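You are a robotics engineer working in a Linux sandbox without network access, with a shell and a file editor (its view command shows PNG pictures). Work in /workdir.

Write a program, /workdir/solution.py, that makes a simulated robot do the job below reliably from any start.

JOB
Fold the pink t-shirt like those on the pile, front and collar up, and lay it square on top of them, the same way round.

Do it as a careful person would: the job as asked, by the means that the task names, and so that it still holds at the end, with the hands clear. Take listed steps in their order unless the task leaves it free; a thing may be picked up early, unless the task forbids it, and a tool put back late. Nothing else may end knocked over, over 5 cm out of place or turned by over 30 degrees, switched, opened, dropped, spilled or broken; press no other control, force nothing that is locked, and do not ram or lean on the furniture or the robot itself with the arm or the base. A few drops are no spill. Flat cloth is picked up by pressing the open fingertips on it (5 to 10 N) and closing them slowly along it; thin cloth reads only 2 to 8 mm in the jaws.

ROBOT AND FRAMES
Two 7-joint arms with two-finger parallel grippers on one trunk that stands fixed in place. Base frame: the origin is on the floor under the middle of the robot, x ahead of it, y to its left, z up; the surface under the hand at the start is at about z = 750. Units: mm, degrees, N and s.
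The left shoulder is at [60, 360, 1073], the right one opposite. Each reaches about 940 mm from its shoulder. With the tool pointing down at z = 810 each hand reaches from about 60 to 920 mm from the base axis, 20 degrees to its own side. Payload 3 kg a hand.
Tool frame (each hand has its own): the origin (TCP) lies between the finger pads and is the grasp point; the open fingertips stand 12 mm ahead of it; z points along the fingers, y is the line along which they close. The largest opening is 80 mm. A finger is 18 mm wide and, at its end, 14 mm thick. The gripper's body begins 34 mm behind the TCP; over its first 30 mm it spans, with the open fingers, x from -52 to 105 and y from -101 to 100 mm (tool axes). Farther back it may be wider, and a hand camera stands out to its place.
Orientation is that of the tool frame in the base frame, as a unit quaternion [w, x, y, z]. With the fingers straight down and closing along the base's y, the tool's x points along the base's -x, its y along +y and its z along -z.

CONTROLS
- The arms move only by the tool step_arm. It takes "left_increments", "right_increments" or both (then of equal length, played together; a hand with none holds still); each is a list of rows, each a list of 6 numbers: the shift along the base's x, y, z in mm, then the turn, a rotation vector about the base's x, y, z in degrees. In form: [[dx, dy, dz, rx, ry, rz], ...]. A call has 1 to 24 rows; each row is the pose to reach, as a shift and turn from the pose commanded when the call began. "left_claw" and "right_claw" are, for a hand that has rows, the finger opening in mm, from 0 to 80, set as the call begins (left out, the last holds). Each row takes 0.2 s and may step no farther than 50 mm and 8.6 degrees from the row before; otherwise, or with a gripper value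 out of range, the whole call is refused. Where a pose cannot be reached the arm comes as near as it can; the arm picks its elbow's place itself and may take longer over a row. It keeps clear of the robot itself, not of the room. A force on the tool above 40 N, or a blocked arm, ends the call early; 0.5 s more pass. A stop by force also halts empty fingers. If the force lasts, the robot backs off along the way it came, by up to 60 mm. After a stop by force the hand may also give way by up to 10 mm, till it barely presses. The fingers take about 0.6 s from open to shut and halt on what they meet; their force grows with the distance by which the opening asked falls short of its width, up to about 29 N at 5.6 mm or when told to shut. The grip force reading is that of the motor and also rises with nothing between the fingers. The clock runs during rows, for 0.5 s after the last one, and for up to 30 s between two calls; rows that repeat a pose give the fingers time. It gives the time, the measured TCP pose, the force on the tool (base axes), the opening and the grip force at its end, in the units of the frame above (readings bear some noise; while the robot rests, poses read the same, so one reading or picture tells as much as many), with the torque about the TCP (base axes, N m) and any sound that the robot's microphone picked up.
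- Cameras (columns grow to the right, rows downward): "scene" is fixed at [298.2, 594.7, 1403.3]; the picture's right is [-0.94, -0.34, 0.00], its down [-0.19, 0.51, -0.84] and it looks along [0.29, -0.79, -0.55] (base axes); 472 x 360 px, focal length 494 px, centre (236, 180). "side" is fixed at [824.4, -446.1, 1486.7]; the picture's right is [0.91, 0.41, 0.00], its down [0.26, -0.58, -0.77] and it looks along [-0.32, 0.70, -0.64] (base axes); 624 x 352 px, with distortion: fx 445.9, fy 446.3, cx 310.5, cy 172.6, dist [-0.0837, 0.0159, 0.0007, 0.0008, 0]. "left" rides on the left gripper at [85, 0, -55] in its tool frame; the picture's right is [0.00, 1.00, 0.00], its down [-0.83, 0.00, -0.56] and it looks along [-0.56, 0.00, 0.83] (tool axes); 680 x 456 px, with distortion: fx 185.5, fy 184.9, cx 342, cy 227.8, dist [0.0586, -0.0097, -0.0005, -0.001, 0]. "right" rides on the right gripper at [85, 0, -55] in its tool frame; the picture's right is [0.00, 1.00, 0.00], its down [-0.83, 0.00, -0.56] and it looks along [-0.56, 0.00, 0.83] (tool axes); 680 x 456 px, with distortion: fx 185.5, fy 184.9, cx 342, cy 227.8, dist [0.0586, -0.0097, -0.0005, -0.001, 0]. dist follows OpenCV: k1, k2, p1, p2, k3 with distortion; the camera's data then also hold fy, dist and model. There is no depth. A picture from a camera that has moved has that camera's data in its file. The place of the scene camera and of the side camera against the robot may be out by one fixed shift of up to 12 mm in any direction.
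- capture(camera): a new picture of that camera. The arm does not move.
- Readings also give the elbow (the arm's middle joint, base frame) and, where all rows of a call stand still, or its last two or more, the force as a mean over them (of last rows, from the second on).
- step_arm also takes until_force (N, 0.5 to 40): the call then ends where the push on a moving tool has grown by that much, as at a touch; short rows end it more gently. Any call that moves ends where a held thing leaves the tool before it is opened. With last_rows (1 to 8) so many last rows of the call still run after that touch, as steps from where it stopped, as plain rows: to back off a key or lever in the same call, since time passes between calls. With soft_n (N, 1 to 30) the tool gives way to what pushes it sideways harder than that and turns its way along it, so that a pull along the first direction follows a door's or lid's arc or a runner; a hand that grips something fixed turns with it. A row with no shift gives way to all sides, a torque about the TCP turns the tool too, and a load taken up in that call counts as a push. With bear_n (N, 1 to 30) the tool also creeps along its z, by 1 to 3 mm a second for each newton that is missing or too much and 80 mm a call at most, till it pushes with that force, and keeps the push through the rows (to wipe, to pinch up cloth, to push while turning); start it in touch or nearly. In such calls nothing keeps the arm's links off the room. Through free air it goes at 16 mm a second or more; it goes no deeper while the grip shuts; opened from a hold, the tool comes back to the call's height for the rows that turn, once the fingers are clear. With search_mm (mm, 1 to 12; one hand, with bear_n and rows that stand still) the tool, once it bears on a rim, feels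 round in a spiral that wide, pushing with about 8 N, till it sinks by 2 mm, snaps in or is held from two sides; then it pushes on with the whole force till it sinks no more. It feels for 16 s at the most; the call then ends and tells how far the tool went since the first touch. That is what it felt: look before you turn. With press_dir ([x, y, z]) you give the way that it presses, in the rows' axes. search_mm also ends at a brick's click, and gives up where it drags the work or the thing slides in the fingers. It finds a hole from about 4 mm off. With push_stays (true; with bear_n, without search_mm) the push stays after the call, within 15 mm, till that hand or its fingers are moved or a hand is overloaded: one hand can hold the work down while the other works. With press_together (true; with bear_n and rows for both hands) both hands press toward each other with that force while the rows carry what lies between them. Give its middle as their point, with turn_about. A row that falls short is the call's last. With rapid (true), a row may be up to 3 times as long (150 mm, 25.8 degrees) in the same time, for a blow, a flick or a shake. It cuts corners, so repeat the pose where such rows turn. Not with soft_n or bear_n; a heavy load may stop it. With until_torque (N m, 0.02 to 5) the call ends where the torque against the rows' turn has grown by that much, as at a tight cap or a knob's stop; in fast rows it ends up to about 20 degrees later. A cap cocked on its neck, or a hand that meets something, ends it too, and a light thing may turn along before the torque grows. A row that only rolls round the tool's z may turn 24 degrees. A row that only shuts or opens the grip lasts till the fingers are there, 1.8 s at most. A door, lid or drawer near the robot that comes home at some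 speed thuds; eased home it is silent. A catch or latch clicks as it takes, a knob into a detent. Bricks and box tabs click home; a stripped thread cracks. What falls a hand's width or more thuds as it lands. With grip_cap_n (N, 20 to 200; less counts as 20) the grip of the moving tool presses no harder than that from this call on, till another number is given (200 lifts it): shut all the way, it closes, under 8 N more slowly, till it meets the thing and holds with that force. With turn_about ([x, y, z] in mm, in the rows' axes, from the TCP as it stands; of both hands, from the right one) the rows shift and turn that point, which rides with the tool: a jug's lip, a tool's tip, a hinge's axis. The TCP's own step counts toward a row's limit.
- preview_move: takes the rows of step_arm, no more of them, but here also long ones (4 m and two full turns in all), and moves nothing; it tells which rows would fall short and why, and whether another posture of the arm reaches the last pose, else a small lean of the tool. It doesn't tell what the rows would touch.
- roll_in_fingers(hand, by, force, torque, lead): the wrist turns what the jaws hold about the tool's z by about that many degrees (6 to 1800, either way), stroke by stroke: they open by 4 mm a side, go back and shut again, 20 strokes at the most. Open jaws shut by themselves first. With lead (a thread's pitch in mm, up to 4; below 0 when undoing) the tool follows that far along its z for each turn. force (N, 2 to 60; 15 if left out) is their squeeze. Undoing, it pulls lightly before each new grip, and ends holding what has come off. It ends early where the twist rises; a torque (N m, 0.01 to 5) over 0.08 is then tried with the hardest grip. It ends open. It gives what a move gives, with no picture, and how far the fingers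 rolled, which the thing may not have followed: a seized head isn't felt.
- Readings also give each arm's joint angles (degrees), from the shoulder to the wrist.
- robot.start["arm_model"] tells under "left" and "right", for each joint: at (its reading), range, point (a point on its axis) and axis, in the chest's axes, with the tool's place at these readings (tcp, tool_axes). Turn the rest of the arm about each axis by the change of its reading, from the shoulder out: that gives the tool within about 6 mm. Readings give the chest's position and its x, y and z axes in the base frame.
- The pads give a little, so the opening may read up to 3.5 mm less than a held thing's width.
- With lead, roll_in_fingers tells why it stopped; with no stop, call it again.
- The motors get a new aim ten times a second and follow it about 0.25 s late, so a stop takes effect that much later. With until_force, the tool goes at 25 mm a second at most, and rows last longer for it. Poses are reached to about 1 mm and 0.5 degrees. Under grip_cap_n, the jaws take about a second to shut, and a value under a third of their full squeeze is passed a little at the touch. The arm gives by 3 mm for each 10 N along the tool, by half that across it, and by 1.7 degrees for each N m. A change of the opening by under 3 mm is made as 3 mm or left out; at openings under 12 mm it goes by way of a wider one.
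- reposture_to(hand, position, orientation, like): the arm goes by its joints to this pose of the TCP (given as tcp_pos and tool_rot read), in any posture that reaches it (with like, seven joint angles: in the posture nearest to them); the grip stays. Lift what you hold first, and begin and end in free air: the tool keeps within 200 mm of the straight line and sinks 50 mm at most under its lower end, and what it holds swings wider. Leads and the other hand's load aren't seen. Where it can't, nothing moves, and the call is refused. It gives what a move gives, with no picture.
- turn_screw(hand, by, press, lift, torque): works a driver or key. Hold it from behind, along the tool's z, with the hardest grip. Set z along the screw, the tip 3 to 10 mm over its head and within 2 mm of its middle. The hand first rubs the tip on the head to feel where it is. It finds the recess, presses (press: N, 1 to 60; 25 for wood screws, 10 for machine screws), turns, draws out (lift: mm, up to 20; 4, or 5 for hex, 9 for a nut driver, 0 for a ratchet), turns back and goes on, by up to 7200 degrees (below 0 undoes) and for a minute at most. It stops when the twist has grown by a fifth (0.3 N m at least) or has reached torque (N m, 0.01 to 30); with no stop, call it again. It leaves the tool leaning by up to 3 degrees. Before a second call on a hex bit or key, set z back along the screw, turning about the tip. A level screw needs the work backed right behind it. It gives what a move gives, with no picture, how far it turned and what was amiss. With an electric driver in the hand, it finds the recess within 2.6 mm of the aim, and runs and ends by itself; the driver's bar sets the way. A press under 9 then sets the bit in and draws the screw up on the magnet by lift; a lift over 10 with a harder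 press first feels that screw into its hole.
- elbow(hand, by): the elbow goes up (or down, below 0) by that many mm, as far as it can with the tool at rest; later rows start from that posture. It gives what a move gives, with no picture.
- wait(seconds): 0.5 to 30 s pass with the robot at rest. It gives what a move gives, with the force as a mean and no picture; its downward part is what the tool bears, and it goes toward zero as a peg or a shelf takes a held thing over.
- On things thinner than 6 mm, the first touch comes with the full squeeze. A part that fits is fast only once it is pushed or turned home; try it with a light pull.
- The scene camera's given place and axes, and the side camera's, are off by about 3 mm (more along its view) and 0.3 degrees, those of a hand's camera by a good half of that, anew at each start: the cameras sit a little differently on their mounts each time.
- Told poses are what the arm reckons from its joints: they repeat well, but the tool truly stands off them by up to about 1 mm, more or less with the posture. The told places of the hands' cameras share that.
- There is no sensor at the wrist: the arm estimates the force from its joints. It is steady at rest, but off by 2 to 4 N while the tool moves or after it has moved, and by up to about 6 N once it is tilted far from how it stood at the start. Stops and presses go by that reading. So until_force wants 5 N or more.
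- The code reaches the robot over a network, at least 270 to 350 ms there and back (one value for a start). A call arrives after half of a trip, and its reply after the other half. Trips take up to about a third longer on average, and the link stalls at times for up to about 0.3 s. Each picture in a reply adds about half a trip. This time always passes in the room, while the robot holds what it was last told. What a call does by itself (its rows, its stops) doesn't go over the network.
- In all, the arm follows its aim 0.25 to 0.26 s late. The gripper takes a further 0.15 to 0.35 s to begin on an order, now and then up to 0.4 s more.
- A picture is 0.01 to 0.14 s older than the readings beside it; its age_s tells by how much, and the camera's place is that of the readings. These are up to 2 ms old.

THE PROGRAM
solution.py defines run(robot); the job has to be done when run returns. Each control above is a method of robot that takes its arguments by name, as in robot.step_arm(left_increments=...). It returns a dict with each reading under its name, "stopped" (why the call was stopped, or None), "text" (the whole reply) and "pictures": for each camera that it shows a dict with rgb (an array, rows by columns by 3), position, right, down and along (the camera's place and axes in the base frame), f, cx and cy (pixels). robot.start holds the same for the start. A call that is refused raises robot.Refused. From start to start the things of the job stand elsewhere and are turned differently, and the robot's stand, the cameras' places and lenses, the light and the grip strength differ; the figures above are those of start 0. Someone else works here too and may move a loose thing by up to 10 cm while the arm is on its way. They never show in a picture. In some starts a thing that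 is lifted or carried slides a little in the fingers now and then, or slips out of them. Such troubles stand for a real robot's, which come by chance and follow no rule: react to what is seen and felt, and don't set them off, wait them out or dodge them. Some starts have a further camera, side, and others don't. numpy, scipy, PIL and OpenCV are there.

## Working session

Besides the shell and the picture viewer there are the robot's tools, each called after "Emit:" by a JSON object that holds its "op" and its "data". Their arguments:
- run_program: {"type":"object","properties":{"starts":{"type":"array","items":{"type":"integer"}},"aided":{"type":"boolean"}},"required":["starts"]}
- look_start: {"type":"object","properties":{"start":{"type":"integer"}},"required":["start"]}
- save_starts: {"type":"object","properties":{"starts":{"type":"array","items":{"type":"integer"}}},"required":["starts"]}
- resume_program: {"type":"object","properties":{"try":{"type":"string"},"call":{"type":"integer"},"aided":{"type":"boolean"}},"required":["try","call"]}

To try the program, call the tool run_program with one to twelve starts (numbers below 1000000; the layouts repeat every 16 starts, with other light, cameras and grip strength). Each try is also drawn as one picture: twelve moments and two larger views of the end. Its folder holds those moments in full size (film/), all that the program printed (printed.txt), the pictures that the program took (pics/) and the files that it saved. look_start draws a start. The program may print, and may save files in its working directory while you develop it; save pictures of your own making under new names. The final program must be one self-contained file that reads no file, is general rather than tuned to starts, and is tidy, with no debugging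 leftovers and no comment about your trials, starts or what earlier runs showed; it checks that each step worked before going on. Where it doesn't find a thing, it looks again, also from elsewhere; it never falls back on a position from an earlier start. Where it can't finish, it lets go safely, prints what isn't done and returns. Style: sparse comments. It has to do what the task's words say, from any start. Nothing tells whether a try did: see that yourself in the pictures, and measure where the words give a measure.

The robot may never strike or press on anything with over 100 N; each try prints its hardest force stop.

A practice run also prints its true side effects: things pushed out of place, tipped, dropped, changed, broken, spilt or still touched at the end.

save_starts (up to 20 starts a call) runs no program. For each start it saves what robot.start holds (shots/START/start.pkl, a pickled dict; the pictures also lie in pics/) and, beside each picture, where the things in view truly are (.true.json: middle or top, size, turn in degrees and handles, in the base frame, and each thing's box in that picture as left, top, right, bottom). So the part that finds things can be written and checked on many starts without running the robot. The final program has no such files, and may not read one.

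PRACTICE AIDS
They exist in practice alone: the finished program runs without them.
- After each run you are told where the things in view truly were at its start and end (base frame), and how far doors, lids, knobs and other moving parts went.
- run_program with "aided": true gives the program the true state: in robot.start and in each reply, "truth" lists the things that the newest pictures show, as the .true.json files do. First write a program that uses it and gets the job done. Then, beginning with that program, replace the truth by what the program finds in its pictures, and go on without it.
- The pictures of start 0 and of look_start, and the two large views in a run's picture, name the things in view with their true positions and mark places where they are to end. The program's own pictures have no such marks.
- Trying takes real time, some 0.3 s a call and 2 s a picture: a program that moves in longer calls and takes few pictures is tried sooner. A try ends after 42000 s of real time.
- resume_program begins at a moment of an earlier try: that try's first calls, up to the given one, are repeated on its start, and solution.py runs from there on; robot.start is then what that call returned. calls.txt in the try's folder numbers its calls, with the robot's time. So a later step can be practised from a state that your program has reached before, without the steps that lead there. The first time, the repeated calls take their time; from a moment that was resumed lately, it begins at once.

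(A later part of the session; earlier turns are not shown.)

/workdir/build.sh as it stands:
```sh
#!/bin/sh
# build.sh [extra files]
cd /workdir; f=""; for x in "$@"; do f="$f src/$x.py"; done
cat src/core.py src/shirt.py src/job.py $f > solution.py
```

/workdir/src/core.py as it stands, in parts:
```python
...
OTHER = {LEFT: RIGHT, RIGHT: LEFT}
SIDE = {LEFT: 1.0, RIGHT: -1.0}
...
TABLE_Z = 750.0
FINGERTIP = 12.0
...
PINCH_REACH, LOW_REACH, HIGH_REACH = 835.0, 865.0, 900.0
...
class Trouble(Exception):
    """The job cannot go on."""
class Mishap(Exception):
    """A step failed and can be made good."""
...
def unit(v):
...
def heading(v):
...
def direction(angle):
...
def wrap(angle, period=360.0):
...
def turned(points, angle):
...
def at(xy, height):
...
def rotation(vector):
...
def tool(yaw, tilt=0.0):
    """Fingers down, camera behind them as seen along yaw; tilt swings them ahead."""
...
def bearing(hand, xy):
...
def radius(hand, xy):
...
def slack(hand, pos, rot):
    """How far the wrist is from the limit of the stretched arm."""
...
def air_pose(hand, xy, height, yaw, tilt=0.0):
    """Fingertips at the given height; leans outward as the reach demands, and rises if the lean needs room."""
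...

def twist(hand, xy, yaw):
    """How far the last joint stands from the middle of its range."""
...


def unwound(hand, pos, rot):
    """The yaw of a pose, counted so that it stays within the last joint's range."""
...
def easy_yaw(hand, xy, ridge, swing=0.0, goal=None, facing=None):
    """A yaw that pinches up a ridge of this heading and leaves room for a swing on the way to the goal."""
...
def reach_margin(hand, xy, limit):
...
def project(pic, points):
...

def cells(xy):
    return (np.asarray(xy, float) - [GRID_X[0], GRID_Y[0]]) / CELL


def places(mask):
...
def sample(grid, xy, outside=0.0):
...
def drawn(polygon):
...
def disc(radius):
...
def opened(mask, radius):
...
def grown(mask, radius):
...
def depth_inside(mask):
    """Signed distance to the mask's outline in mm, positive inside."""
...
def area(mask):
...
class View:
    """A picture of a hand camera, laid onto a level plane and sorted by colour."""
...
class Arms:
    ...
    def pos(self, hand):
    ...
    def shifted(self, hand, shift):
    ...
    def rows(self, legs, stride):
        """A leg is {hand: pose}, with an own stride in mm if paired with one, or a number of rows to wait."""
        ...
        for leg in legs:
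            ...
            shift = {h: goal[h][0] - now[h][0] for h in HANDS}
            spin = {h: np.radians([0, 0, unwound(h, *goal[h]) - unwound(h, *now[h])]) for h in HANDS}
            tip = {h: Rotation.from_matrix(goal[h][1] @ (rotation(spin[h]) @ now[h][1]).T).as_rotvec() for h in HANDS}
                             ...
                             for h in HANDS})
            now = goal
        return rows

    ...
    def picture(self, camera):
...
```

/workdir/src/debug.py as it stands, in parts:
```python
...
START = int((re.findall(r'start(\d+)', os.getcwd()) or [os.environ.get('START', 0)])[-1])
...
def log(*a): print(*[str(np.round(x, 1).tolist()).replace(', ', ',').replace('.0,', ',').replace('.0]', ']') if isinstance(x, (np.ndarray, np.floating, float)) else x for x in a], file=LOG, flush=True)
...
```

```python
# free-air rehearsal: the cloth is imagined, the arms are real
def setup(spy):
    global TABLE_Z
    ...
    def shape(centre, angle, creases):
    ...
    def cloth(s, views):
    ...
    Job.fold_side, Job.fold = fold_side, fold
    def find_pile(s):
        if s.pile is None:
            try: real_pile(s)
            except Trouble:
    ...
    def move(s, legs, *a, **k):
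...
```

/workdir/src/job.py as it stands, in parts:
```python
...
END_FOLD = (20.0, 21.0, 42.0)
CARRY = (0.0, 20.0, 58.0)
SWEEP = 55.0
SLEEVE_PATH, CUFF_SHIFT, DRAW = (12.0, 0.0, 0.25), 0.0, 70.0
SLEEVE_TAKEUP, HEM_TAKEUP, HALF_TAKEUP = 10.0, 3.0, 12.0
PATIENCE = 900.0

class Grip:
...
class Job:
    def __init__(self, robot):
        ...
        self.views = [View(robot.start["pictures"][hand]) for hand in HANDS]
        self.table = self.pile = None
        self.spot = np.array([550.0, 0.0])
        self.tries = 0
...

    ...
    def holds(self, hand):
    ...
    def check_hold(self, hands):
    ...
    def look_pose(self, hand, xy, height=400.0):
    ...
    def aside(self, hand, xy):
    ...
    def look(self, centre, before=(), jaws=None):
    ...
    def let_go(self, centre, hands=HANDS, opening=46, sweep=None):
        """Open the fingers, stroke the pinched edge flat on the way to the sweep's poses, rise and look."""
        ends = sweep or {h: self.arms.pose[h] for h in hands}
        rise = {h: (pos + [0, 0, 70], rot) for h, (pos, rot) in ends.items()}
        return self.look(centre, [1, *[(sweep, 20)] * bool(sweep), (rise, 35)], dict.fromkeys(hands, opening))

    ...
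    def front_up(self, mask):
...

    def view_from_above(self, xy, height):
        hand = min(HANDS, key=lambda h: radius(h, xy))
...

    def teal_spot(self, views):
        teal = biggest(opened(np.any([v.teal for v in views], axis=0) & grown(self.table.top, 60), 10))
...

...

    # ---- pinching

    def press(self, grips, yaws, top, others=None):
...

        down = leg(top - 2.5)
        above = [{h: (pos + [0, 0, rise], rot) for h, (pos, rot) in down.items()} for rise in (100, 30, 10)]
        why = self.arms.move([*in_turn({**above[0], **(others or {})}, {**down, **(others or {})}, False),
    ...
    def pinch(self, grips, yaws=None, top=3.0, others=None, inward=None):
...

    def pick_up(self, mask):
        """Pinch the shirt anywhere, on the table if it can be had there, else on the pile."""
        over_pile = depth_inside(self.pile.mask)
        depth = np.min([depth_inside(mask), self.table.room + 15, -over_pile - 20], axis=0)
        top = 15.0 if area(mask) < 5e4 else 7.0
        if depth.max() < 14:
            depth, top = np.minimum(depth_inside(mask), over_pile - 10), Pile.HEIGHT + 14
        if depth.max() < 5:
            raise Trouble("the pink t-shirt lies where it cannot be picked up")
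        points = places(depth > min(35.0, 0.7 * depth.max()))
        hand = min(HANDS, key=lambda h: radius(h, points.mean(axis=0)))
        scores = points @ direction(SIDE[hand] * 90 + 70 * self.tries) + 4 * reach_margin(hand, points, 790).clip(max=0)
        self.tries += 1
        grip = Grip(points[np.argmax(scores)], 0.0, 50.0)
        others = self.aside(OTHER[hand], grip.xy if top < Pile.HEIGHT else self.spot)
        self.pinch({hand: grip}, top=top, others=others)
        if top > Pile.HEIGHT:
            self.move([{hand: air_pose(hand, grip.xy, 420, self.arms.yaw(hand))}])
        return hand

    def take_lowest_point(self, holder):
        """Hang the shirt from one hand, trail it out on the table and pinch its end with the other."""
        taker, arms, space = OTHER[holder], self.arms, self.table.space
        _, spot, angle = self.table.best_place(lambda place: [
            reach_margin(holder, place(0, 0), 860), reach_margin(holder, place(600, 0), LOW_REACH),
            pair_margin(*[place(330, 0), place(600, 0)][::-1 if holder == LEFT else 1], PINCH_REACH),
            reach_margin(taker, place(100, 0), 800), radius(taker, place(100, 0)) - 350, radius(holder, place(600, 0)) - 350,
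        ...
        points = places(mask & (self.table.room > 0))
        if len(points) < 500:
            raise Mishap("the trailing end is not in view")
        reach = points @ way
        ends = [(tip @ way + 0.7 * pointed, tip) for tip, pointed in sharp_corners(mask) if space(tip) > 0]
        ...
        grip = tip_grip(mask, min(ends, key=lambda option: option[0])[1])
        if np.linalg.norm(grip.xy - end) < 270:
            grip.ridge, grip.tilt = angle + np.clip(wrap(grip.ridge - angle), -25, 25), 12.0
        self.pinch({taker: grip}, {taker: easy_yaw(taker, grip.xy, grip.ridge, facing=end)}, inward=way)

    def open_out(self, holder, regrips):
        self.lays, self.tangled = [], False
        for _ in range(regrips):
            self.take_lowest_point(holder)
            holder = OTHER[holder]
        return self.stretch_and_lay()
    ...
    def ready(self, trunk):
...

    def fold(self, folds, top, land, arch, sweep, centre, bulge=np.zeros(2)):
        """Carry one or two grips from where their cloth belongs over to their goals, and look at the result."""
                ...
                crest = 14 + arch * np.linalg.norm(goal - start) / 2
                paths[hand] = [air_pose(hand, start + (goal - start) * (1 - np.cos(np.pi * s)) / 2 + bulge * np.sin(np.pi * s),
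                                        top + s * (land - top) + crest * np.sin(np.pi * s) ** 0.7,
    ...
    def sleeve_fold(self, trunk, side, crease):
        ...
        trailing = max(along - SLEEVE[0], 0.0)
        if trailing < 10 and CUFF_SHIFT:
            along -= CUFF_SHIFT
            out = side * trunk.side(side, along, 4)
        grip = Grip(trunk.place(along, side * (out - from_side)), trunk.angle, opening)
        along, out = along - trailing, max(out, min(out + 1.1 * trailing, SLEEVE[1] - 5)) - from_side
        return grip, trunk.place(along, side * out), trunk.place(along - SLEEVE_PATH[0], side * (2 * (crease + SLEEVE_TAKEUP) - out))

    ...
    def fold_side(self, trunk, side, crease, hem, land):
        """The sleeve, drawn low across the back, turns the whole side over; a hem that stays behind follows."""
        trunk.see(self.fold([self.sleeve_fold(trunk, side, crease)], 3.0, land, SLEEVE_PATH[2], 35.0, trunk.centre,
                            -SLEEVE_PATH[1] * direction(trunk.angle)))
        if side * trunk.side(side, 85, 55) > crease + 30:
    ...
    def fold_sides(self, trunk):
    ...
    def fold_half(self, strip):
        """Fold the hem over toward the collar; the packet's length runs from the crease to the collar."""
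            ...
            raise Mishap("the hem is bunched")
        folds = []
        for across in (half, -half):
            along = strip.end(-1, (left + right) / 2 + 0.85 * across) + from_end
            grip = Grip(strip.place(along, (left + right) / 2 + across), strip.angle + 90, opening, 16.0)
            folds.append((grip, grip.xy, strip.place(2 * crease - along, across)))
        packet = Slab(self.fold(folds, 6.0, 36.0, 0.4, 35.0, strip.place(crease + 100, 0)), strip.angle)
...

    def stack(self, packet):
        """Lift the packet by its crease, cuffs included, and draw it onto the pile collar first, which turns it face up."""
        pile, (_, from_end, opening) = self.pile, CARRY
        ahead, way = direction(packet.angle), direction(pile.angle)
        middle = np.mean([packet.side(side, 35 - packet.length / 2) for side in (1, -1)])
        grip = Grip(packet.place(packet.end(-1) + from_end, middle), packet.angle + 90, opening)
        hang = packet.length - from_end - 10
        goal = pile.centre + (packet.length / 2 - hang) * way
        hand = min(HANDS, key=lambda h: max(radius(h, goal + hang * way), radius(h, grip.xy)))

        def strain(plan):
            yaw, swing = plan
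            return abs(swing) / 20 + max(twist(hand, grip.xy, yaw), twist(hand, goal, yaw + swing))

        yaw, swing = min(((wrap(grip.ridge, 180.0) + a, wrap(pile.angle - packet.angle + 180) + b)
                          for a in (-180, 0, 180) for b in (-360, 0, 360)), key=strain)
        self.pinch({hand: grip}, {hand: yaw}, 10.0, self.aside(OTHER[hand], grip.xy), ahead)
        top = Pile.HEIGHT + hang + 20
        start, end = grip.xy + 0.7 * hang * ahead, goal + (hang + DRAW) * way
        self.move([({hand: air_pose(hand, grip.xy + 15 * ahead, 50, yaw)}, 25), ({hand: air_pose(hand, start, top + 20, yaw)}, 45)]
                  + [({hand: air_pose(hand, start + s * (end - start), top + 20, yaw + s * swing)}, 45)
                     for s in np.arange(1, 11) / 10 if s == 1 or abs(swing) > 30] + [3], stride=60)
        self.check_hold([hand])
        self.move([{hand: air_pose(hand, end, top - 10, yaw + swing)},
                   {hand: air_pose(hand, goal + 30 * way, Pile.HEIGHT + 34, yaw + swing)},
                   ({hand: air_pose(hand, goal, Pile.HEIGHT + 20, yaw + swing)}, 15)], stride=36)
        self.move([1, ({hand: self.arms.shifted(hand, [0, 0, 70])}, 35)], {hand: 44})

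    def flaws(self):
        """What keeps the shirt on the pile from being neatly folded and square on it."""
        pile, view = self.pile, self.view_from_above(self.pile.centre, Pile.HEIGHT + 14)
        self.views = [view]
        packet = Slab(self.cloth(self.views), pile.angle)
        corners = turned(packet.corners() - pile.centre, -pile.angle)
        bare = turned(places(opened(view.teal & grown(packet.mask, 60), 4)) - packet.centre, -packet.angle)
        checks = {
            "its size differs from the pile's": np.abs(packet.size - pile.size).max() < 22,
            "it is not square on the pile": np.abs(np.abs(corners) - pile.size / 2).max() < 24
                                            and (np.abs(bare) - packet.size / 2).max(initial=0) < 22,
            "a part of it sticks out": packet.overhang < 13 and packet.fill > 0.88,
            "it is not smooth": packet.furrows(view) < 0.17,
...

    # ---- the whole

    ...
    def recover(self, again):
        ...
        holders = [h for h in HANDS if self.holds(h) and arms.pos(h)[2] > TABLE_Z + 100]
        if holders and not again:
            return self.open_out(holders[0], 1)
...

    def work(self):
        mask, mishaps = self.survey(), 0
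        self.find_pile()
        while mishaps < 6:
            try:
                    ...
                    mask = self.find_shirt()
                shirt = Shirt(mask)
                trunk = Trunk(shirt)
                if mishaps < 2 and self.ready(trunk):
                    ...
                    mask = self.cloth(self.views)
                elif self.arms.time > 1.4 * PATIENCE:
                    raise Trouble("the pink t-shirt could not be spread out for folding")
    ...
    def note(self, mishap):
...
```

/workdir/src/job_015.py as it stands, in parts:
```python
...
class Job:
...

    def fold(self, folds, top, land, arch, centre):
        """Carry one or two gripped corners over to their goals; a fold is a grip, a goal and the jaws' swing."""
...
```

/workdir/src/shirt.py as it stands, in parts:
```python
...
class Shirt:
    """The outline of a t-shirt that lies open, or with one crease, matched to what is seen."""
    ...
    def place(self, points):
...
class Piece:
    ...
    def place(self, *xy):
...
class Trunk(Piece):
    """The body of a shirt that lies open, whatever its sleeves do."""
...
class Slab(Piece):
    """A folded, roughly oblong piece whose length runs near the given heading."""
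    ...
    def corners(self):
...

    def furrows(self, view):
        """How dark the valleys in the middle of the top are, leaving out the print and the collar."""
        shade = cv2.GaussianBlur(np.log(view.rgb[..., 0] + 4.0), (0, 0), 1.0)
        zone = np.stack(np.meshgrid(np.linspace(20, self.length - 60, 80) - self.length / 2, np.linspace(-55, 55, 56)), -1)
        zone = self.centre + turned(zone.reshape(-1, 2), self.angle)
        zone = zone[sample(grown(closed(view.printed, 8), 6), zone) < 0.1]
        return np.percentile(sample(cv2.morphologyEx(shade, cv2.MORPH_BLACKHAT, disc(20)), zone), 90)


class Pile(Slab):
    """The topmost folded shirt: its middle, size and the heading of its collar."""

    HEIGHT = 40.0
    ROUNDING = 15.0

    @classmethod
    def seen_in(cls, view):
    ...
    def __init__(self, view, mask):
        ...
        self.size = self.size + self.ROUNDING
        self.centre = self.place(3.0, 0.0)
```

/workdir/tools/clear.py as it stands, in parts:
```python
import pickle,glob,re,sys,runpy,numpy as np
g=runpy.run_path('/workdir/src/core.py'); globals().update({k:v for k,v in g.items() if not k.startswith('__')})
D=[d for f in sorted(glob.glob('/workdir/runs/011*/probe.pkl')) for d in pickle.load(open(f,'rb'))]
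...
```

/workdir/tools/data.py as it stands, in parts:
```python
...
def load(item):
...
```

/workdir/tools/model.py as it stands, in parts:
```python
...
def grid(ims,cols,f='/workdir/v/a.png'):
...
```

View /workdir/v/a.png

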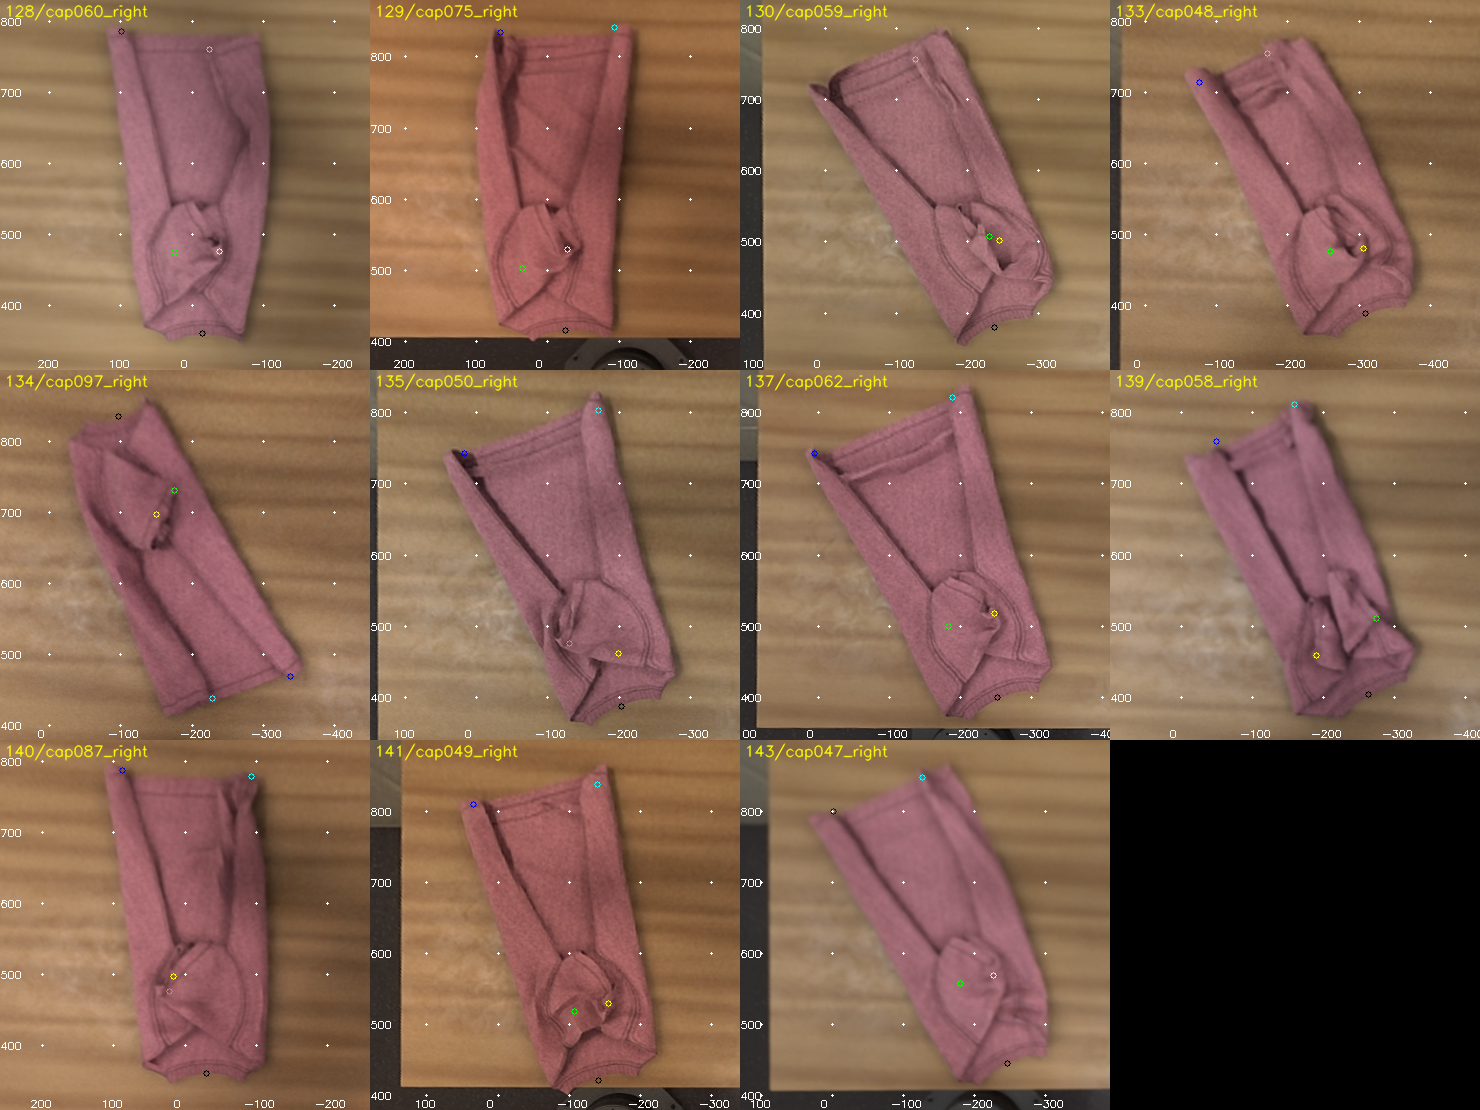

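```bash
cd /workdir && cp src/core.py src/core_017.py && python - <<'EOF'
import re
p='src/core.py'; s=open(p).read()
old=s[s.index("            spin = {h: np.radians([0, 0, unwound"):s.index("            now = goal\n")]
new='''            spin = {h: np.radians([0, 0, unwound(h, *now[h]) - unwound(h, *goal[h])]) for h in HANDS}
            tip = {h: Rotation.from_matrix(goal[h][1] @ (now[h][1] @ rotation(spin[h])).T).as_rotvec() for h in HANDS}
            swing = np.radians(8.2 if stride <= 50 else 20.0)
            count = int(np.ceil(max(max(np.linalg.norm(shift[h]) / step, np.linalg.norm(now[h][1] @ spin[h] + tip[h]) / swing, 1)
                                    for h in HANDS)))
            for share in np.arange(1, count + 1) / count:
                rows.append({h: (now[h][0] + share * shift[h], rotation(share * tip[h]) @ now[h][1] @ rotation(share * spin[h]))
                             for h in HANDS})
'''
s=s.replace(old,new)
s=s.replace('''def twist(hand, xy, yaw):''','''def leaning_pose(hand, xy, height, way):
    """Level fingertips that lead along the way, with the camera on top."""
    middle = bearing(hand, xy) - SIDE[hand] * 45.0
    rot = tool(middle + np.clip(wrap(way + 180.0 - middle), -155, 155), -44.0)
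    return at(xy, height + 5.0) - FINGERTIP * rot[:, 2], rot


def raised(pose, rise):
    return pose[0] + [0.0, 0.0, rise], pose[1]


def twist(hand, xy, yaw):''')
s=s.replace('''def cells(xy):''','''def relief(pics, zone, heights):
    """The height at each point of a grid: that at which the grain of two pictures agrees best."""
    greys = [np.log(pic["rgb"].sum(axis=2, dtype=np.float32) + 12.0) for pic in pics]
    scores = []
    for height in heights:
        points = np.dstack([zone, np.full(zone.shape[:2], TABLE_Z + height)])
        agreement = 1.0
        for pic, grey in zip(pics, greys):
            flat = cv2.remap(grey, *project(pic, points), cv2.INTER_LINEAR)
            grain = cv2.GaussianBlur(flat, (0, 0), 1.0) - cv2.GaussianBlur(flat, (0, 0), 4.0)
            agreement = agreement * grain / np.sqrt(cv2.GaussianBlur(grain * grain, (0, 0), 4.0) + 1e-5)
        scores.append(cv2.GaussianBlur(agreement, (0, 0), 6.0))
    return heights[np.argmax(scores, axis=0)]


def cells(xy):''')
open(p,'w').write(s)

p='src/shirt.py'; s=open(p).read()
s=s.replace('''    HEIGHT = 40.0
    ROUNDING = 15.0
''','''    HEIGHT, RIM_HEIGHT = 40.0, 32.0
    ROUNDING = 10.0
''')
s=s.replace('''    def furrows(self, view):''','''    def grid(self, along, across):
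        return self.centre + turned(np.stack(np.meshgrid(along, across, indexing="ij"), -1), self.angle)

    def furrows(self, view):''')
s=s.replace('''        zone = np.stack(np.meshgrid(np.linspace(20, self.length - 60, 80) - self.length / 2, np.linspace(-55, 55, 56)), -1)
        zone = self.centre + turned(zone.reshape(-1, 2), self.angle)
''','''        zone = self.grid(np.linspace(20, self.length - 60, 80) - self.length / 2, np.linspace(-55, 55, 56)).reshape(-1, 2)
''')
s=s.replace('''        return np.percentile(sample(cv2.morphologyEx(shade, cv2.MORPH_BLACKHAT, disc(20)), zone), 90)
''','''        return np.percentile(sample(cv2.morphologyEx(shade, cv2.MORPH_BLACKHAT, disc(20)), zone), 97)

    def crest(self, pics):
        """How high the top rises above the table."""
        zone = self.grid(*[np.arange(-half, half, 1.5) for half in self.size / 2 - 10])
        heights = relief(pics, zone, np.arange(20.0, 140.0, 3.0))
        return np.percentile(heights[sample(depth_inside(self.mask), zone) > 12], 97)
''')
open(p,'w').write(s)
EOF
cat > /tmp/pilechk.py <<'EOF'
import sys,glob,pickle; sys.path.insert(0,'/workdir/tools')
exec(''.join(open('/workdir/src/%s.py'%n).read() for n in('core','shirt','job')))
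T={0:(540,-415),12:(540,-415),1:(640,-415),2:(540,-664),3:(540,-664),5:(540,-714),6:(590,-614),7:(540,-614),9:(590,-664),10:(490,-614),11:(490,-614),14:(490,-614),13:(640,-614),15:(640,-664),4:(958,-53),8:(887,-124)}
for d in sorted(glob.glob('/workdir/runs/01[78]_*')):
    n=int(d.split('start')[1]); pic=pickle.load(open(d+'/cap005_right.pkl','rb'))[0]
    p=Pile.seen_in(View(pic,32)); print(n,turned(p.centre-T[n%16],-p.angle).round(1),round(p.angle,1),p.size.round())
EOF
python /tmp/pilechk.py
```

```text
128 [-3.4 -0.2] 2.1 [222. 186.]
129 [-2.8  0.1] 2.2 [223. 186.]
130 [ 1.2 -0. ] 2.2 [219. 184.]
133 [-3.7 -0.3] 1.9 [220. 184.]
134 [2.4 0.9] 2.0 [221. 185.]
135 [0.  0.6] 1.9 [221. 186.]
137 [-2.8 -2.6] 2.0 [223. 186.]
138 [-1.9 -1.9] 2.4 [221. 184.]
139 [-3.8 -1.1] 2.1 [221. 186.]
140 [-1.9  2.9] 362.1 [223. 188.]
141 [0.7 0. ] 361.8 [221. 185.]
143 [-1.8 -0.4] 1.7 [220. 182.]
20 [-5.7  3.1] 47.4 [220. 186.]
24 [-5.3  1.3] 47.8 [219. 185.]
36 [-7.5  2.6] 47.6 [218. 184.]
4 [-7.8  2.1] 47.5 [219. 184.]
```

```bash
cd /workdir && sed -i 's/self.centre = self.place(3.0, 0.0)/self.centre = self.place(5.0, 0.0)/' src/shirt.py && python - <<'EOF'
p='src/job.py'; s=open(p).read()
def rep(a,b):
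    global s
    assert s.count(a)==1,(s.count(a),a)
    s=s.replace(a,b)
def between(a,b,new):
    global s
    i=s.index(a); j=s.index(b,i); s=s[:i]+new+s[j:]
between('CARRY = (0.0','PATIENCE =','''CARRY = (0.0, 30.0, 76.0)
SWEEP, DRAW, STROKE, NARROW = 55.0, 70.0, 26.0, 0.0
SLEEVE_TAKEUP, HEM_TAKEUP, HALF_TAKEUP = 7.0, 1.0, 18.0
LAY_REACH = 830.0
''')
rep('''        self.table = self.pile = None
''','''        self.table = self.pile = self.home = None
''')
between('    def view_from_above','    def teal_spot','''    def view_from_above(self, xy, height, hand=None):
        hand = hand or min(HANDS, key=lambda h: radius(h, xy))
        crowded = np.linalg.norm(self.arms.pos(OTHER[hand])[:2] - xy) < 300 and not self.holds(OTHER[hand])
        self.move([*[self.aside(OTHER[hand], xy)] * bool(crowded), {hand: self.look_pose(hand, xy + [50, 0], 330)}], stride=130)
        return View(self.arms.picture(hand), height)

''')
between('    def find_pile','    # ---- pinching','''    def find_pile(self, near=None, hand=None):
        for shift in ((0, -400), (150, -600), (200, -250), (0, 300)):
            view = self.view_from_above(self.spot + shift if near is None else near, Pile.RIM_HEIGHT, hand)
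            pile, near = Pile.seen_in(view), self.teal_spot([view])
            if pile:
                self.pile = pile
                return
        raise Trouble("the pile is not in view")

''')
rep('''        self.find_pile()
        while mishaps''','''        self.find_pile(self.teal_spot(self.views))
        while mishaps''')
rep('''        above = [{h: (pos + [0, 0, rise], rot) for h, (pos, rot) in down.items()} for rise in (100, 30, 10)]''',
'''        above = [{h: raised(pose, rise) for h, pose in down.items()} for rise in (100, 30, 10)]''')
rep('''        rise = {h: (pos + [0, 0, 70], rot) for h, (pos, rot) in ends.items()}''','''        rise = {h: raised(pose, 70) for h, pose in ends.items()}''')
between('    def pick_up','    def take_lowest_point','''    def pick_up(self, mask):
        """Pinch the shirt anywhere, on the table if it can be had there, else on the pile."""
        over_pile = depth_inside(self.pile.mask)
        depth = np.min([depth_inside(mask), self.table.room + 15, -over_pile - 30], axis=0)
        top, opening = (15.0, 42.0) if area(mask) < 5.5e4 else (7.0, 50.0)
        if depth.max() < 20 and (mask & (over_pile > 20)).any():
            depth, top, opening = np.minimum(depth_inside(mask), over_pile - 10), Pile.HEIGHT + 14, 32.0
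        if depth.max() < 5:
            raise Trouble("the pink t-shirt lies where it cannot be picked up")
        points = places(depth > min(35.0, 0.7 * depth.max()))
        hand = min(HANDS, key=lambda h: radius(h, points.mean(axis=0)))
        scores = points @ direction(SIDE[hand] * 90 + 70 * self.tries) + 4 * reach_margin(hand, points, 790).clip(max=0)
        self.tries += 1
        grip = Grip(points[np.argmax(scores)], 0.0, opening)
        self.pinch({hand: grip}, top=top, others=self.aside(OTHER[hand], grip.xy))
        if top > Pile.HEIGHT:
            self.move([({hand: self.arms.shifted(hand, [0, 0, 100])}, 30), {hand: air_pose(hand, grip.xy, 450, self.arms.yaw(hand))}])
        return hand

    def put_down(self, hand, xy):
        yaw = easy_yaw(hand, xy, 0.0)
        self.move([{**self.aside(OTHER[hand], xy), hand: air_pose(hand, xy + [60, 0], 420, yaw)},
                   ({hand: air_pose(hand, xy - [60, 0], 50, yaw)}, 50)], stride=80)
        return self.let_go(xy, [hand])

''')
rep('''        """Hang the shirt from one hand, trail it out on the table and pinch its end with the other."""''',
'''        """Hang the shirt from one hand, trail it out on the table and pinch its end with the other, if it is long enough."""''')
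rep('''        if len(points) < 500:
            raise Mishap("the trailing end is not in view")
''','''        if len(points) < 500:
            return False
''')
rep('''        if np.linalg.norm(grip.xy - end) < 270:
''','''        if np.linalg.norm(grip.xy - end) < 150 or radius(taker, grip.xy) > LOW_REACH:
            return False
        if np.linalg.norm(grip.xy - end) < 270:
''')
rep('''facing=end)}, inward=way)
''','''facing=end)}, inward=way)
        return True
''')
rep('''            self.take_lowest_point(holder)
''','''            if not self.take_lowest_point(holder):
                return self.put_down(holder, self.spot)
''')
rep('''centre, bulge=np.zeros(2)):''','''centre):''')
rep(''' / 2 + bulge * np.sin(np.pi * s),''',''' / 2,''')
rep('''        if trailing < 10 and CUFF_SHIFT:
            along -= CUFF_SHIFT
            out = side * trunk.side(side, along, 4)
''','')
rep('along - SLEEVE_PATH[0]','along - 10')
rep('''3.0, land, SLEEVE_PATH[2], 35.0, trunk.centre,
                            -SLEEVE_PATH[1] * direction(trunk.angle)))''','''3.0, land, 0.25, 35.0, trunk.centre))''')
rep('''strip.place(2 * crease - along, across)))''','''strip.place(2 * crease - along, across - np.sign(across) * inward)))''')
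rep('''        folds = []
        for across''','''        folds, inward = [], np.clip((left - right - self.pile.size[1] - 6) / 2, 0, NARROW)
        for across''')
between('    def stack(self','    # ---- the whole','''    def stack(self, packet):
        """Lift the packet by its crease, cuffs included, and draw it onto the pile collar first, which turns it face up."""
        pile, (_, from_end, opening) = self.pile, CARRY
        middle = np.mean([packet.side(side, 35 - packet.length / 2) for side in (1, -1)])
        grip = Grip(packet.place(packet.end(-1) + from_end, middle), packet.angle + 90, opening)
        hang, ahead = packet.length - from_end - 10, direction(packet.angle)
        last = from_end + opening / 2 - 8 - packet.length / 2
        first, top = last + hang + DRAW, Pile.HEIGHT + hang + 20
        hand = min(HANDS, key=lambda h: max(radius(h, pile.place(first, 0)), radius(h, grip.xy)))
        nearer = 0.0
        if radius(hand, pile.place(first, 0)) > LAY_REACH + 40:
            hand, nearer = min(((h, y) for h in HANDS for y in np.arange(-330.0, 331.0, 10.0)),
                               key=lambda plan: abs(plan[1]) + 9 * max(radius(plan[0], pile.place(first, plan[1])) - LAY_REACH, 0))

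        def strain(plan):
            yaw, swing = plan
            return abs(swing) / 20 + max(twist(hand, grip.xy, yaw), twist(hand, pile.place(last, nearer), yaw + swing))

        yaw, swing = min(((wrap(grip.ridge, 180.0) + a, wrap(pile.angle - packet.angle + 180) + b)
                          for a in (-180, 0, 180) for b in (-360, 0, 360)), key=strain)
        self.pinch({hand: grip}, {hand: yaw}, 10.0, self.aside(OTHER[hand], grip.xy), ahead)
        legs = [({hand: air_pose(hand, grip.xy + 15 * ahead, 50, yaw)}, 25),
                ({hand: air_pose(hand, grip.xy + 0.7 * hang * ahead, top + 20, yaw)}, 45)]
        if nearer:
            self.move([*legs, {hand: air_pose(hand, pile.place(60, nearer + SIDE[hand] * 360), top + 20, yaw + swing / 2)}], stride=55)
            self.check_hold([hand])
            self.draw_pile(OTHER[hand], nearer)
            legs, swing, pile = [self.aside(OTHER[hand], self.pile.centre)], swing + wrap(self.pile.angle - pile.angle), self.pile

        def above(along, height):
            return {hand: air_pose(hand, pile.place(along, 0), height, yaw + swing)}

        self.move([*legs, (above(first, top + 20), 45), 3], stride=60)
        self.check_hold([hand])
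        self.move([above(first, top - 10), above(last + 30, Pile.HEIGHT + 34), (above(last, Pile.HEIGHT + 20), 15)], stride=36)
        self.move([1, ({hand: self.arms.shifted(hand, [0, 0, 70])}, 35)], {hand: 50})
        return hand

    def stroke(self, hand):
        """Stroke the roll that the grip has left out toward the crease."""
        yaw = easy_yaw(hand, self.pile.centre, self.pile.angle)
        start, end = (air_pose(hand, self.pile.place(along, 0), Pile.HEIGHT + STROKE, yaw) for along in (-10, -135))
        self.move([{hand: raised(start, 70)}, ({hand: start}, 30), ({hand: end}, 18), ({hand: raised(end, 70)}, 40)], {hand: 40}, 100)

    def flaws(self, hand):
        """What keeps the shirt on the pile from being neatly folded and square on it."""
        pile, view, pair = self.pile, self.view_from_above(self.pile.centre, Pile.HEIGHT + 14, hand), []
        for across in (50, -50):
            self.move([{hand: self.look_pose(hand, pile.centre + [20, across], 240)}], stride=100)
            pair.append(self.arms.picture(hand))
        self.views = [view]
        packet = Slab(self.cloth(self.views), pile.angle)
        points = turned(places(packet.mask) - pile.centre, -pile.angle)
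        edges = np.abs(np.percentile(points, [0.3, 99.7], axis=0)) - pile.size / 2
        bare = turned(places(opened(view.teal & grown(packet.mask, 60), 4)) - packet.centre, -packet.angle)
        checks = {
            "its size differs from the pile's": np.abs(packet.size - pile.size).max() < 18,
            "it is not square on the pile": np.abs(edges).max() < 20 and abs(wrap(packet.angle - pile.angle)) < 7
                                            and (np.abs(bare) - packet.size / 2).max(initial=0) < 20,
            "a part of it sticks out": packet.overhang < 13 and packet.fill > 0.88,
            "it is not smooth": max(packet.furrows(view) / 0.3, packet.crest(pair) / (Pile.HEIGHT + 54)) < 1,
            "its front is not up": self.front_up(packet.mask)}
        return [flaw for flaw, sound in checks.items() if not sound]

    # ---- a pile that is out of reach

    def draw_pile(self, hand, shift):
        """Slide the pile sideways with the fingertips on its top."""
        arms, pile, xy = self.arms, self.pile, self.pile.place(-62, 0)
        pose = leaning_pose(hand, xy, Pile.HEIGHT + 2, bearing(hand, xy))
        self.move([{hand: raised(pose, 200)}, {hand: raised(pose, 60)}, ({hand: raised(pose, 10)}, 25)], {hand: 80}, 100)
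        arms.move([({hand: raised(pose, -15)}, 5)], until_force=6)
        self.home = pile.centre if self.home is None else self.home
        arms.move([2, ({hand: arms.shifted(hand, [*turned((0, shift + 6 * np.sign(shift)), pile.angle), 0])}, 14)],
                  bear_n=8, press_dir=[0, 0, -1])
        self.move([{hand: arms.shifted(hand, [0, 0, 90])}])
        self.find_pile(pile.place(0, shift), hand)
        if np.linalg.norm(self.pile.centre - pile.place(0, shift)) > 45:
            raise Mishap("the pile did not come along")

    def return_pile(self):
        """Push the pile back to where it was found, by its side below whatever lies on it."""
        pile, back = self.pile, self.home - self.pile.centre
        hand = max(HANDS, key=lambda h: direction(bearing(h, self.home)) @ back)
        side = pile.centre - (pile.size[1] / 2 + 5) * unit(back)
        poses = [leaning_pose(hand, side + ahead * unit(back), 15, heading(back))
                 for ahead in np.arange(-45, np.linalg.norm(back), 4)]
        end = [pose for pose in poses if slack(hand, *pose) > 3][-1]
        clear = (end[0] - [*(60 * unit(back)), 0], end[1])
        self.move([self.aside(OTHER[hand], self.home), {hand: raised(poses[0], 220)}, {hand: raised(poses[0], 50)}], {hand: 80}, 100)
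        self.move([({hand: poses[0]}, 20), ({hand: end}, 14), ({hand: clear}, 25), {hand: raised(clear, 150)}])
        self.home, home = None, self.home
        return home

''')
rep('''        if holders and not again:''','''        if holders and not again and self.home is None:''')
between('''                shirt = Shirt(mask)
''','''                elif self.arms.time > 1.4''','''                if self.home is not None:
                    mask = self.make_room(mask)
                shirt = Shirt(mask)
                trunk = Trunk(shirt)
                if mishaps < 2 and self.ready(trunk):
                    self.tangled = True
                    packet = self.fold_half(self.fold_sides(trunk))
                    self.find_pile(self.pile.centre)
                    flaws = self.finish(self.stack(packet))
                    if not flaws:
                        return
                    self.note(" and ".join(flaws))
                    mask = self.cloth(self.views)
''')
rep('''    def work(self):''','''    def make_room(self, mask):
        """Get the shirt off a pile that was drawn near, and out of the way of the hand that pushes the pile back."""
        if (mask & grown(self.pile.mask, 130)).any():
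            self.put_down(self.pick_up(mask), self.pile.centre - 400 * unit(self.home - self.pile.centre))
        self.find_pile(self.pile.centre)
        self.find_pile(self.return_pile())
        return self.look(self.spot)

    def finish(self, hand):
        flaws = self.flaws(hand)
        if "it is not smooth" in flaws:
            self.stroke(hand)
            flaws = self.flaws(hand)
        if self.home is not None and (not flaws or self.arms.time > PATIENCE):
            self.return_pile()
        if flaws and self.arms.time > PATIENCE:
            raise Trouble("the pink t-shirt lies on the pile, but " + " and ".join(flaws))
        return flaws

    def work(self):''')
open(p,'w').write(s)
EOF
cat > src/var1.py <<'EOF'

def variant():
    global CARRY, STROKE, NARROW
    k = [0, 1, 2, 5, 6, 9, 12, 13, 15, 7, 4, 8, 10, 11, 3, 14].index(START % 16) % 12
    CARRY = [(0, 30, 76), (0, 36, 80)][k % 2]
    STROKE = [22, 32][k // 2 % 2]
    NARROW = [10, 0, 10][k % 3]
    log('VARIANT', CARRY, STROKE, NARROW)
EOF
python - <<'EOF'
p='/workdir/src/ghost.py'; s=open(p).read()
s=s.replace('''    def find_pile(s):
        if s.pile is None:
            try: real_pile(s)''','''    Slab.crest = lambda s, p: 80
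    def find_pile(s, near=None, hand=None):
        if s.pile is not None:
            s.view_from_above(near, 30, hand); s.pile = copy.copy(s.pile); s.pile.centre = np.array(near); s.pile.mask = drawn(s.pile.corners())
        if s.pile is None:
            try: real_pile(s, near)''').replace("def setup(spy):","import copy\ndef setup(spy):")
open(p,'w').write(s)
EOF
./build.sh debug var1 ghost && for n in 4 8 15 0; do python tools/dry.py $n 2>&1 | grep -v "SHIRT\|TRUNK\|sleeve\|place\|press<\|pinch<\|look<\|fold" | cut -c1-170 | tail -32; done
```

```text
#133 draw_pile<stack t=256.6 +1.1 1r 0s r [900,-105,815] f[0,0,0] g80.0 j3=4 
#134 draw_pile<stack t=262.1 +5.4 23r 0s r [691,90,815] f[0,0,0] g80.0 j3=4 
#135 draw_pile<stack t=263.3 +1.2 2r 0s r [691,90,905] f[0,0,0] g80.0 j3=4 
#136 view_from_above<find_pile t=266.4 +3.1 11r 0s r [676,52,1092] f[0,0,0] g80.0 j3=4 
#137 cap right [[698,190,753],[727,244,752],[789,204,751],[626,308,752]] neck [745,292,752] open 0.22 top 815.0
#138 stack t=271.3 +4.9 18r 0s l [877,279,1016] f[0,0,0] g3.0 j3=0 | r [708,-246,1162] f[0,0,0] g80.0 j3=4 
#139 stack t=274.6 +3.2 12r 0s l [713,99,822] f[0,0,0] g3.0 j3=0 
#140 stack t=276.0 +1.4 3r 0s l [713,99,892] f[0,0,0] g50.0 j3=0 
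#141 view_from_above<flaws t=277.5 +1.4 3r 0s l [768,143,1092] f[0,0,0] g50.0 j3=0 
#143 flaws<finish t=279.0 +1.6 1r 0s l [768,184,1002] f[0,0,0] g50.0 j3=0 
#145 flaws<finish t=280.6 +1.6 1r 0s l [751,90,1002] f[0,0,0] g50.0 j3=0 
  SLAB [743.8,140.5] angle 52.9 LxW 220.8 182.0 over 0.2 fill 99.9
Traceback (most recent call last):
  File "/workdir/solution.py", line 1353, in run
    try: robot.job = Job(robot); robot.job.work(); end = 'done'
                                 ~~~~~~~~~~~~~~^^
  File "/workdir/solution.py", line 1263, in work
    flaws = self.finish(self.stack(packet))
  File "/workdir/solution.py", line 1236, in finish
    flaws = self.flaws(hand)
  File "/workdir/solution.py", line 1340, in wrapped
    r = old(self, *a, **k); fn(self, r, *a); return r
  File "/workdir/solution.py", line 1171, in flaws
    "it is not smooth": max(packet.furrows(view) / 0.3, packet.crest(pair) / (Pile.HEIGHT + 54)) < 1,
                            ~~~~~~~~~~~~~~^^^^^^
  File "/workdir/solution.py", line 1400, in <lambda>
    Slab.furrows = lambda s, v: G.setdefault('fu', [0.0, 0.3][:1 + START // 32]).pop()
                                ~~~~~~~~~~~~~~~~~~~~~~~~~~~~~~~~~~~~~~~~~~~~~~~~~~~~^^
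IndexError: pop from empty list

crash
crash 281 5
#135 draw_pile<stack t=256.5 +1.1 1r 0s r [831,-170,815] f[0,0,0] g80.0 j3=5 
#136 draw_pile<stack t=261.0 +4.4 18r 0s r [672,-24,815] f[0,0,0] g80.0 j3=5 
#137 draw_pile<stack t=262.2 +1.2 2r 0s r [672,-24,905] f[0,0,0] g80.0 j3=5 
#138 view_from_above<find_pile t=265.3 +3.1 11r 0s r [715,-14,1092] f[0,0,0] g80.0 j3=5 
#139 cap right [[606,198,753],[644,247,752],[698,198,751],[554,326,751]] neck [669,292,752] open 0.22 top 815.0
#140 stack t=270.2 +4.9 18r 0s l [859,167,1010] f[0,0,0] g3.0 j3=-1 | r [689,-360,1162] f[0,0,0] g80.0 j3=5 
#141 stack t=273.5 +3.2 12r 0s l [700,-9,822] f[0,0,0] g3.0 j3=-1 
#142 stack t=274.9 +1.4 3r 0s l [700,-9,892] f[0,0,0] g50.0 j3=-1 
#143 view_from_above<flaws t=276.4 +1.4 3r 0s l [729,43,1092] f[0,0,0] g50.0 j3=-1 
#145 flaws<finish t=277.9 +1.6 1r 0s l [744,72,1002] f[0,0,0] g50.0 j3=-1 
#147 flaws<finish t=279.5 +1.6 1r 0s l [705,-6,1002] f[0,0,0] g50.0 j3=-1 
  SLAB [719,12.5] angle 51.0 LxW 221.5 181.7 over 0.2 fill 99.8
Traceback (most recent call last):
  File "/workdir/solution.py", line 1353, in run
    try: robot.job = Job(robot); robot.job.work(); end = 'done'
                                 ~~~~~~~~~~~~~~^^
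  File "/workdir/solution.py", line 1263, in work
    flaws = self.finish(self.stack(packet))
  File "/workdir/solution.py", line 1236, in finish
    flaws = self.flaws(hand)
  File "/workdir/solution.py", line 1340, in wrapped
    r = old(self, *a, **k); fn(self, r, *a); return r
  File "/workdir/solution.py", line 1171, in flaws
    "it is not smooth": max(packet.furrows(view) / 0.3, packet.crest(pair) / (Pile.HEIGHT + 54)) < 1,
                            ~~~~~~~~~~~~~~^^^^^^
  File "/workdir/solution.py", line 1400, in <lambda>
    Slab.furrows = lambda s, v: G.setdefault('fu', [0.0, 0.3][:1 + START // 32]).pop()
                                ~~~~~~~~~~~~~~~~~~~~~~~~~~~~~~~~~~~~~~~~~~~~~~~~~~~~^^
IndexError: pop from empty list

crash
crash 279 6
  PILE [634.8,-665.9] angle 2.1 LxW 210.9 176.1
#8 take_lowest_point<open_out t=13.4 +5.5 23r 0s l [625,-120,1052] f[0,0,0] g60.0 j3=6 | r [410,-520,892] f[0,0,0] g3.0 j3=0 
#12 take_lowest_point<open_out t=23.6 +5.6 24r 0s l [789,163,930] f[0,0,0] g3.0 j3=6 | r [594,-238,1065] f[0,0,0] g60.0 j3=0 
#13 take_lowest_point<open_out t=24.7 +1.1 1r 0s l [810,200,892] f[0,0,0] g3.0 j3=6 | r [627,-173,1052] f[0,0,0] g60.0 j3=0 
#14 cap right [[615,-240,753],[673,-219,752],[692,-290,751],[641,-104,751]] neck [719,-196,752] open 0.22 top 815.0
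#17 stretch_and_lay<open_out t=31.1 +2.4 8r 0s l [429,-94,1152] f[0,0,0] g3.0 j3=6 | r [502,-508,1152] f[0,0,0] g3.0 j3=0 
#18 stretch_and_lay<open_out t=32.6 +1.5 3r 0s l [426,-80,1152] f[0,0,0] g3.0 j3=6 | r [504,-521,1152] f[0,0,0] g3.0 j3=0 
#19 stretch_and_lay<open_out t=35.4 +2.9 10r 0s l [772,-32,778] f[0,0,0] g3.0 j3=6 | r [846,-447,778] f[0,0,0] g3.0 j3=0 
#22 cap right [[615,-240,753],[673,-219,752],[692,-290,751],[641,-104,751]] neck [719,-196,752] open 0.22 top 815.0
#25 lay_by_hem<spread t=45.8 +3.0 11r 0s l [309,-164,1172] f[0,0,0] g3.0 j3=6 | r [433,-429,1172] f[0,0,0] g3.0 j3=0 
#26 lay_by_hem<spread t=49.5 +3.6 14r 0s l [710,23,772] f[0,0,0] g3.0 j3=6 | r [834,-241,772] f[0,0,0] g3.0 j3=0 
#29 cap right [[615,-240,753],[673,-219,752],[692,-290,751],[641,-104,751]] neck [719,-196,752] open 0.22 top 815.0
#35 cap right [[615,-240,753],[673,-219,752],[692,-290,751],[641,-104,751]] neck [719,-196,752] open 0.22 top 815.0
#41 cap right [[615,-240,753],[673,-219,752],[692,-290,751],[641,-104,751]] neck [719,-196,752] open 0.22 top 815.0
  SLAB [624.1,-178.1] angle 205.0 LxW 399.9 177.5 over 5.5 fill 99.9
#47 cap right [[615,-240,753],[673,-219,752],[692,-290,751],[641,-104,751]] neck [719,-196,752] open 0.22 top 815.0
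  SLAB [538.2,-218] angle 205.0 LxW 214.6 177.5 over 3.5 fill 98.5
#48 view_from_above<find_pile t=85.4 +2.5 3r 0s r [687,-666,1092] f[0,0,0] g26.0 j3=0 
#49 cap right [[615,-240,753],[673,-219,752],[692,-290,751],[641,-104,751]] neck [719,-196,752] open 0.22 top 815.0
#52 stack t=95.2 +5.5 23r 0s r [829,-658,1016] f[0,0,0] g3.0 j3=0 
#53 stack t=98.5 +3.2 12r 0s r [588,-668,822] f[0,0,0] g3.0 j3=0 
#54 stack t=99.9 +1.5 3r 0s r [588,-668,892] f[0,0,0] g50.0 j3=0 
#55 view_from_above<flaws t=101.8 +1.8 5r 0s r [687,-666,1092] f[0,0,0] g50.0 j3=0 
#56 cap right [[615,-240,753],[673,-219,752],[692,-290,751],[641,-104,751]] neck [719,-196,752] open 0.22 top 815.0
#57 flaws<finish t=103.5 +1.8 2r 0s r [657,-616,1002] f[0,0,0] g50.0 j3=0 
#58 cap right [[615,-240,753],[673,-219,752],[692,-290,751],[641,-104,751]] neck [719,-196,752] open 0.22 top 815.0
#59 flaws<finish t=105.0 +1.5 1r 0s r [657,-716,1002] f[0,0,0] g50.0 j3=0 
#60 cap right [[615,-240,753],[673,-219,752],[692,-290,751],[641,-104,751]] neck [719,-196,752] open 0.22 top 815.0
  SLAB [640,-658] angle 0.0 LxW 222.0 182.0 over -1.0 fill 100.0
  FLAWS []
done
done 105 3
#11 cap right [[549,24,753],[607,46,752],[627,-25,751],[574,160,751]] neck [652,69,752] open 0.22 top 815.0
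#14 take_lowest_point<open_out t=17.8 +5.7 24r 0s l [580,420,892] f[0,0,0] g3.0 j3=3 | r [612,-10,1052] f[0,0,0] g60.0 j3=1 
#15 cap right [[549,24,753],[607,46,752],[627,-25,751],[574,160,751]] neck [652,69,752] open 0.22 top 815.0
#18 take_lowest_point<open_out t=27.6 +5.6 24r 0s l [587,94,1065] f[0,0,0] g60.0 j3=3 | r [674,-348,930] f[0,0,0] g3.0 j3=1 
#19 take_lowest_point<open_out t=28.7 +1.1 1r 0s l [606,26,1052] f[0,0,0] g60.0 j3=3 | r [685,-390,892] f[0,0,0] g3.0 j3=1 
#23 stretch_and_lay<open_out t=34.7 +2.0 6r 0s l [480,200,1152] f[0,0,0] g3.0 j3=3 | r [480,-220,1152] f[0,0,0] g3.0 j3=1 
#24 stretch_and_lay<open_out t=35.8 +1.0 1r 0s l [480,201,1152] f[0,0,0] g3.0 j3=3 | r [480,-221,1152] f[0,0,0] g3.0 j3=1 
#25 stretch_and_lay<open_out t=38.6 +2.9 10r 0s l [830,187,778] f[0,0,0] g3.0 j3=3 | r [830,-207,778] f[0,0,0] g3.0 j3=1 
#28 cap right [[549,24,753],[607,46,752],[627,-25,751],[574,160,751]] neck [652,69,752] open 0.22 top 815.0
#31 lay_by_hem<spread t=49.0 +3.2 12r 0s l [325,146,1172] f[0,0,0] g3.0 j3=3 | r [325,-146,1172] f[0,0,0] g3.0 j3=1 
#32 lay_by_hem<spread t=52.7 +3.6 14r 0s l [768,146,772] f[0,0,0] g3.0 j3=3 | r [768,-146,772] f[0,0,0] g3.0 j3=1 
#35 cap right [[549,24,753],[607,46,752],[627,-25,751],[574,160,751]] neck [652,69,752] open 0.22 top 815.0
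#41 cap right [[549,24,753],[607,46,752],[627,-25,751],[574,160,751]] neck [652,69,752] open 0.22 top 815.0
#47 cap right [[549,24,753],[607,46,752],[627,-25,751],[574,160,751]] neck [652,69,752] open 0.22 top 815.0
  SLAB [605,-0] angle 180.0 LxW 400.0 178.0 over 5.0 fill 99.7
#53 cap right [[549,24,753],[607,46,752],[627,-25,751],[574,160,751]] neck [652,69,752] open 0.22 top 815.0
  SLAB [510,-0] angle 180.0 LxW 214.0 178.0 over 3.0 fill 98.6
#54 view_from_above<find_pile t=88.0 +2.2 2r 0s r [592,-415,1092] f[0,0,0] g26.0 j3=1 
#55 cap right [[549,24,753],[607,46,752],[627,-25,751],[574,160,751]] neck [652,69,752] open 0.22 top 815.0
#58 stack t=97.4 +5.2 22r 0s r [737,-412,1016] f[0,0,0] g3.0 j3=1 
#59 stack t=100.7 +3.2 12r 0s r [493,-416,822] f[0,0,0] g3.0 j3=1 
#60 stack t=102.1 +1.5 3r 0s r [493,-416,892] f[0,0,0] g50.0 j3=1 
#61 view_from_above<flaws t=104.0 +1.8 5r 0s r [592,-415,1092] f[0,0,0] g50.0 j3=1 
#62 cap right [[549,24,753],[607,46,752],[627,-25,751],[574,160,751]] neck [652,69,752] open 0.22 top 815.0
#63 flaws<finish t=105.7 +1.8 2r 0s r [562,-365,1002] f[0,0,0] g50.0 j3=1 
#64 cap right [[549,24,753],[607,46,752],[627,-25,751],[574,160,751]] neck [652,69,752] open 0.22 top 815.0
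#65 flaws<finish t=107.3 +1.5 1r 0s r [562,-465,1002] f[0,0,0] g50.0 j3=1 
#66 cap right [[549,24,753],[607,46,752],[627,-25,751],[574,160,751]] neck [652,69,752] open 0.22 top 815.0
  SLAB [543,-420.4] angle -4.4 LxW 222.9 181.6 over 0.5 fill 99.8
  FLAWS []
done
done 107 3
```

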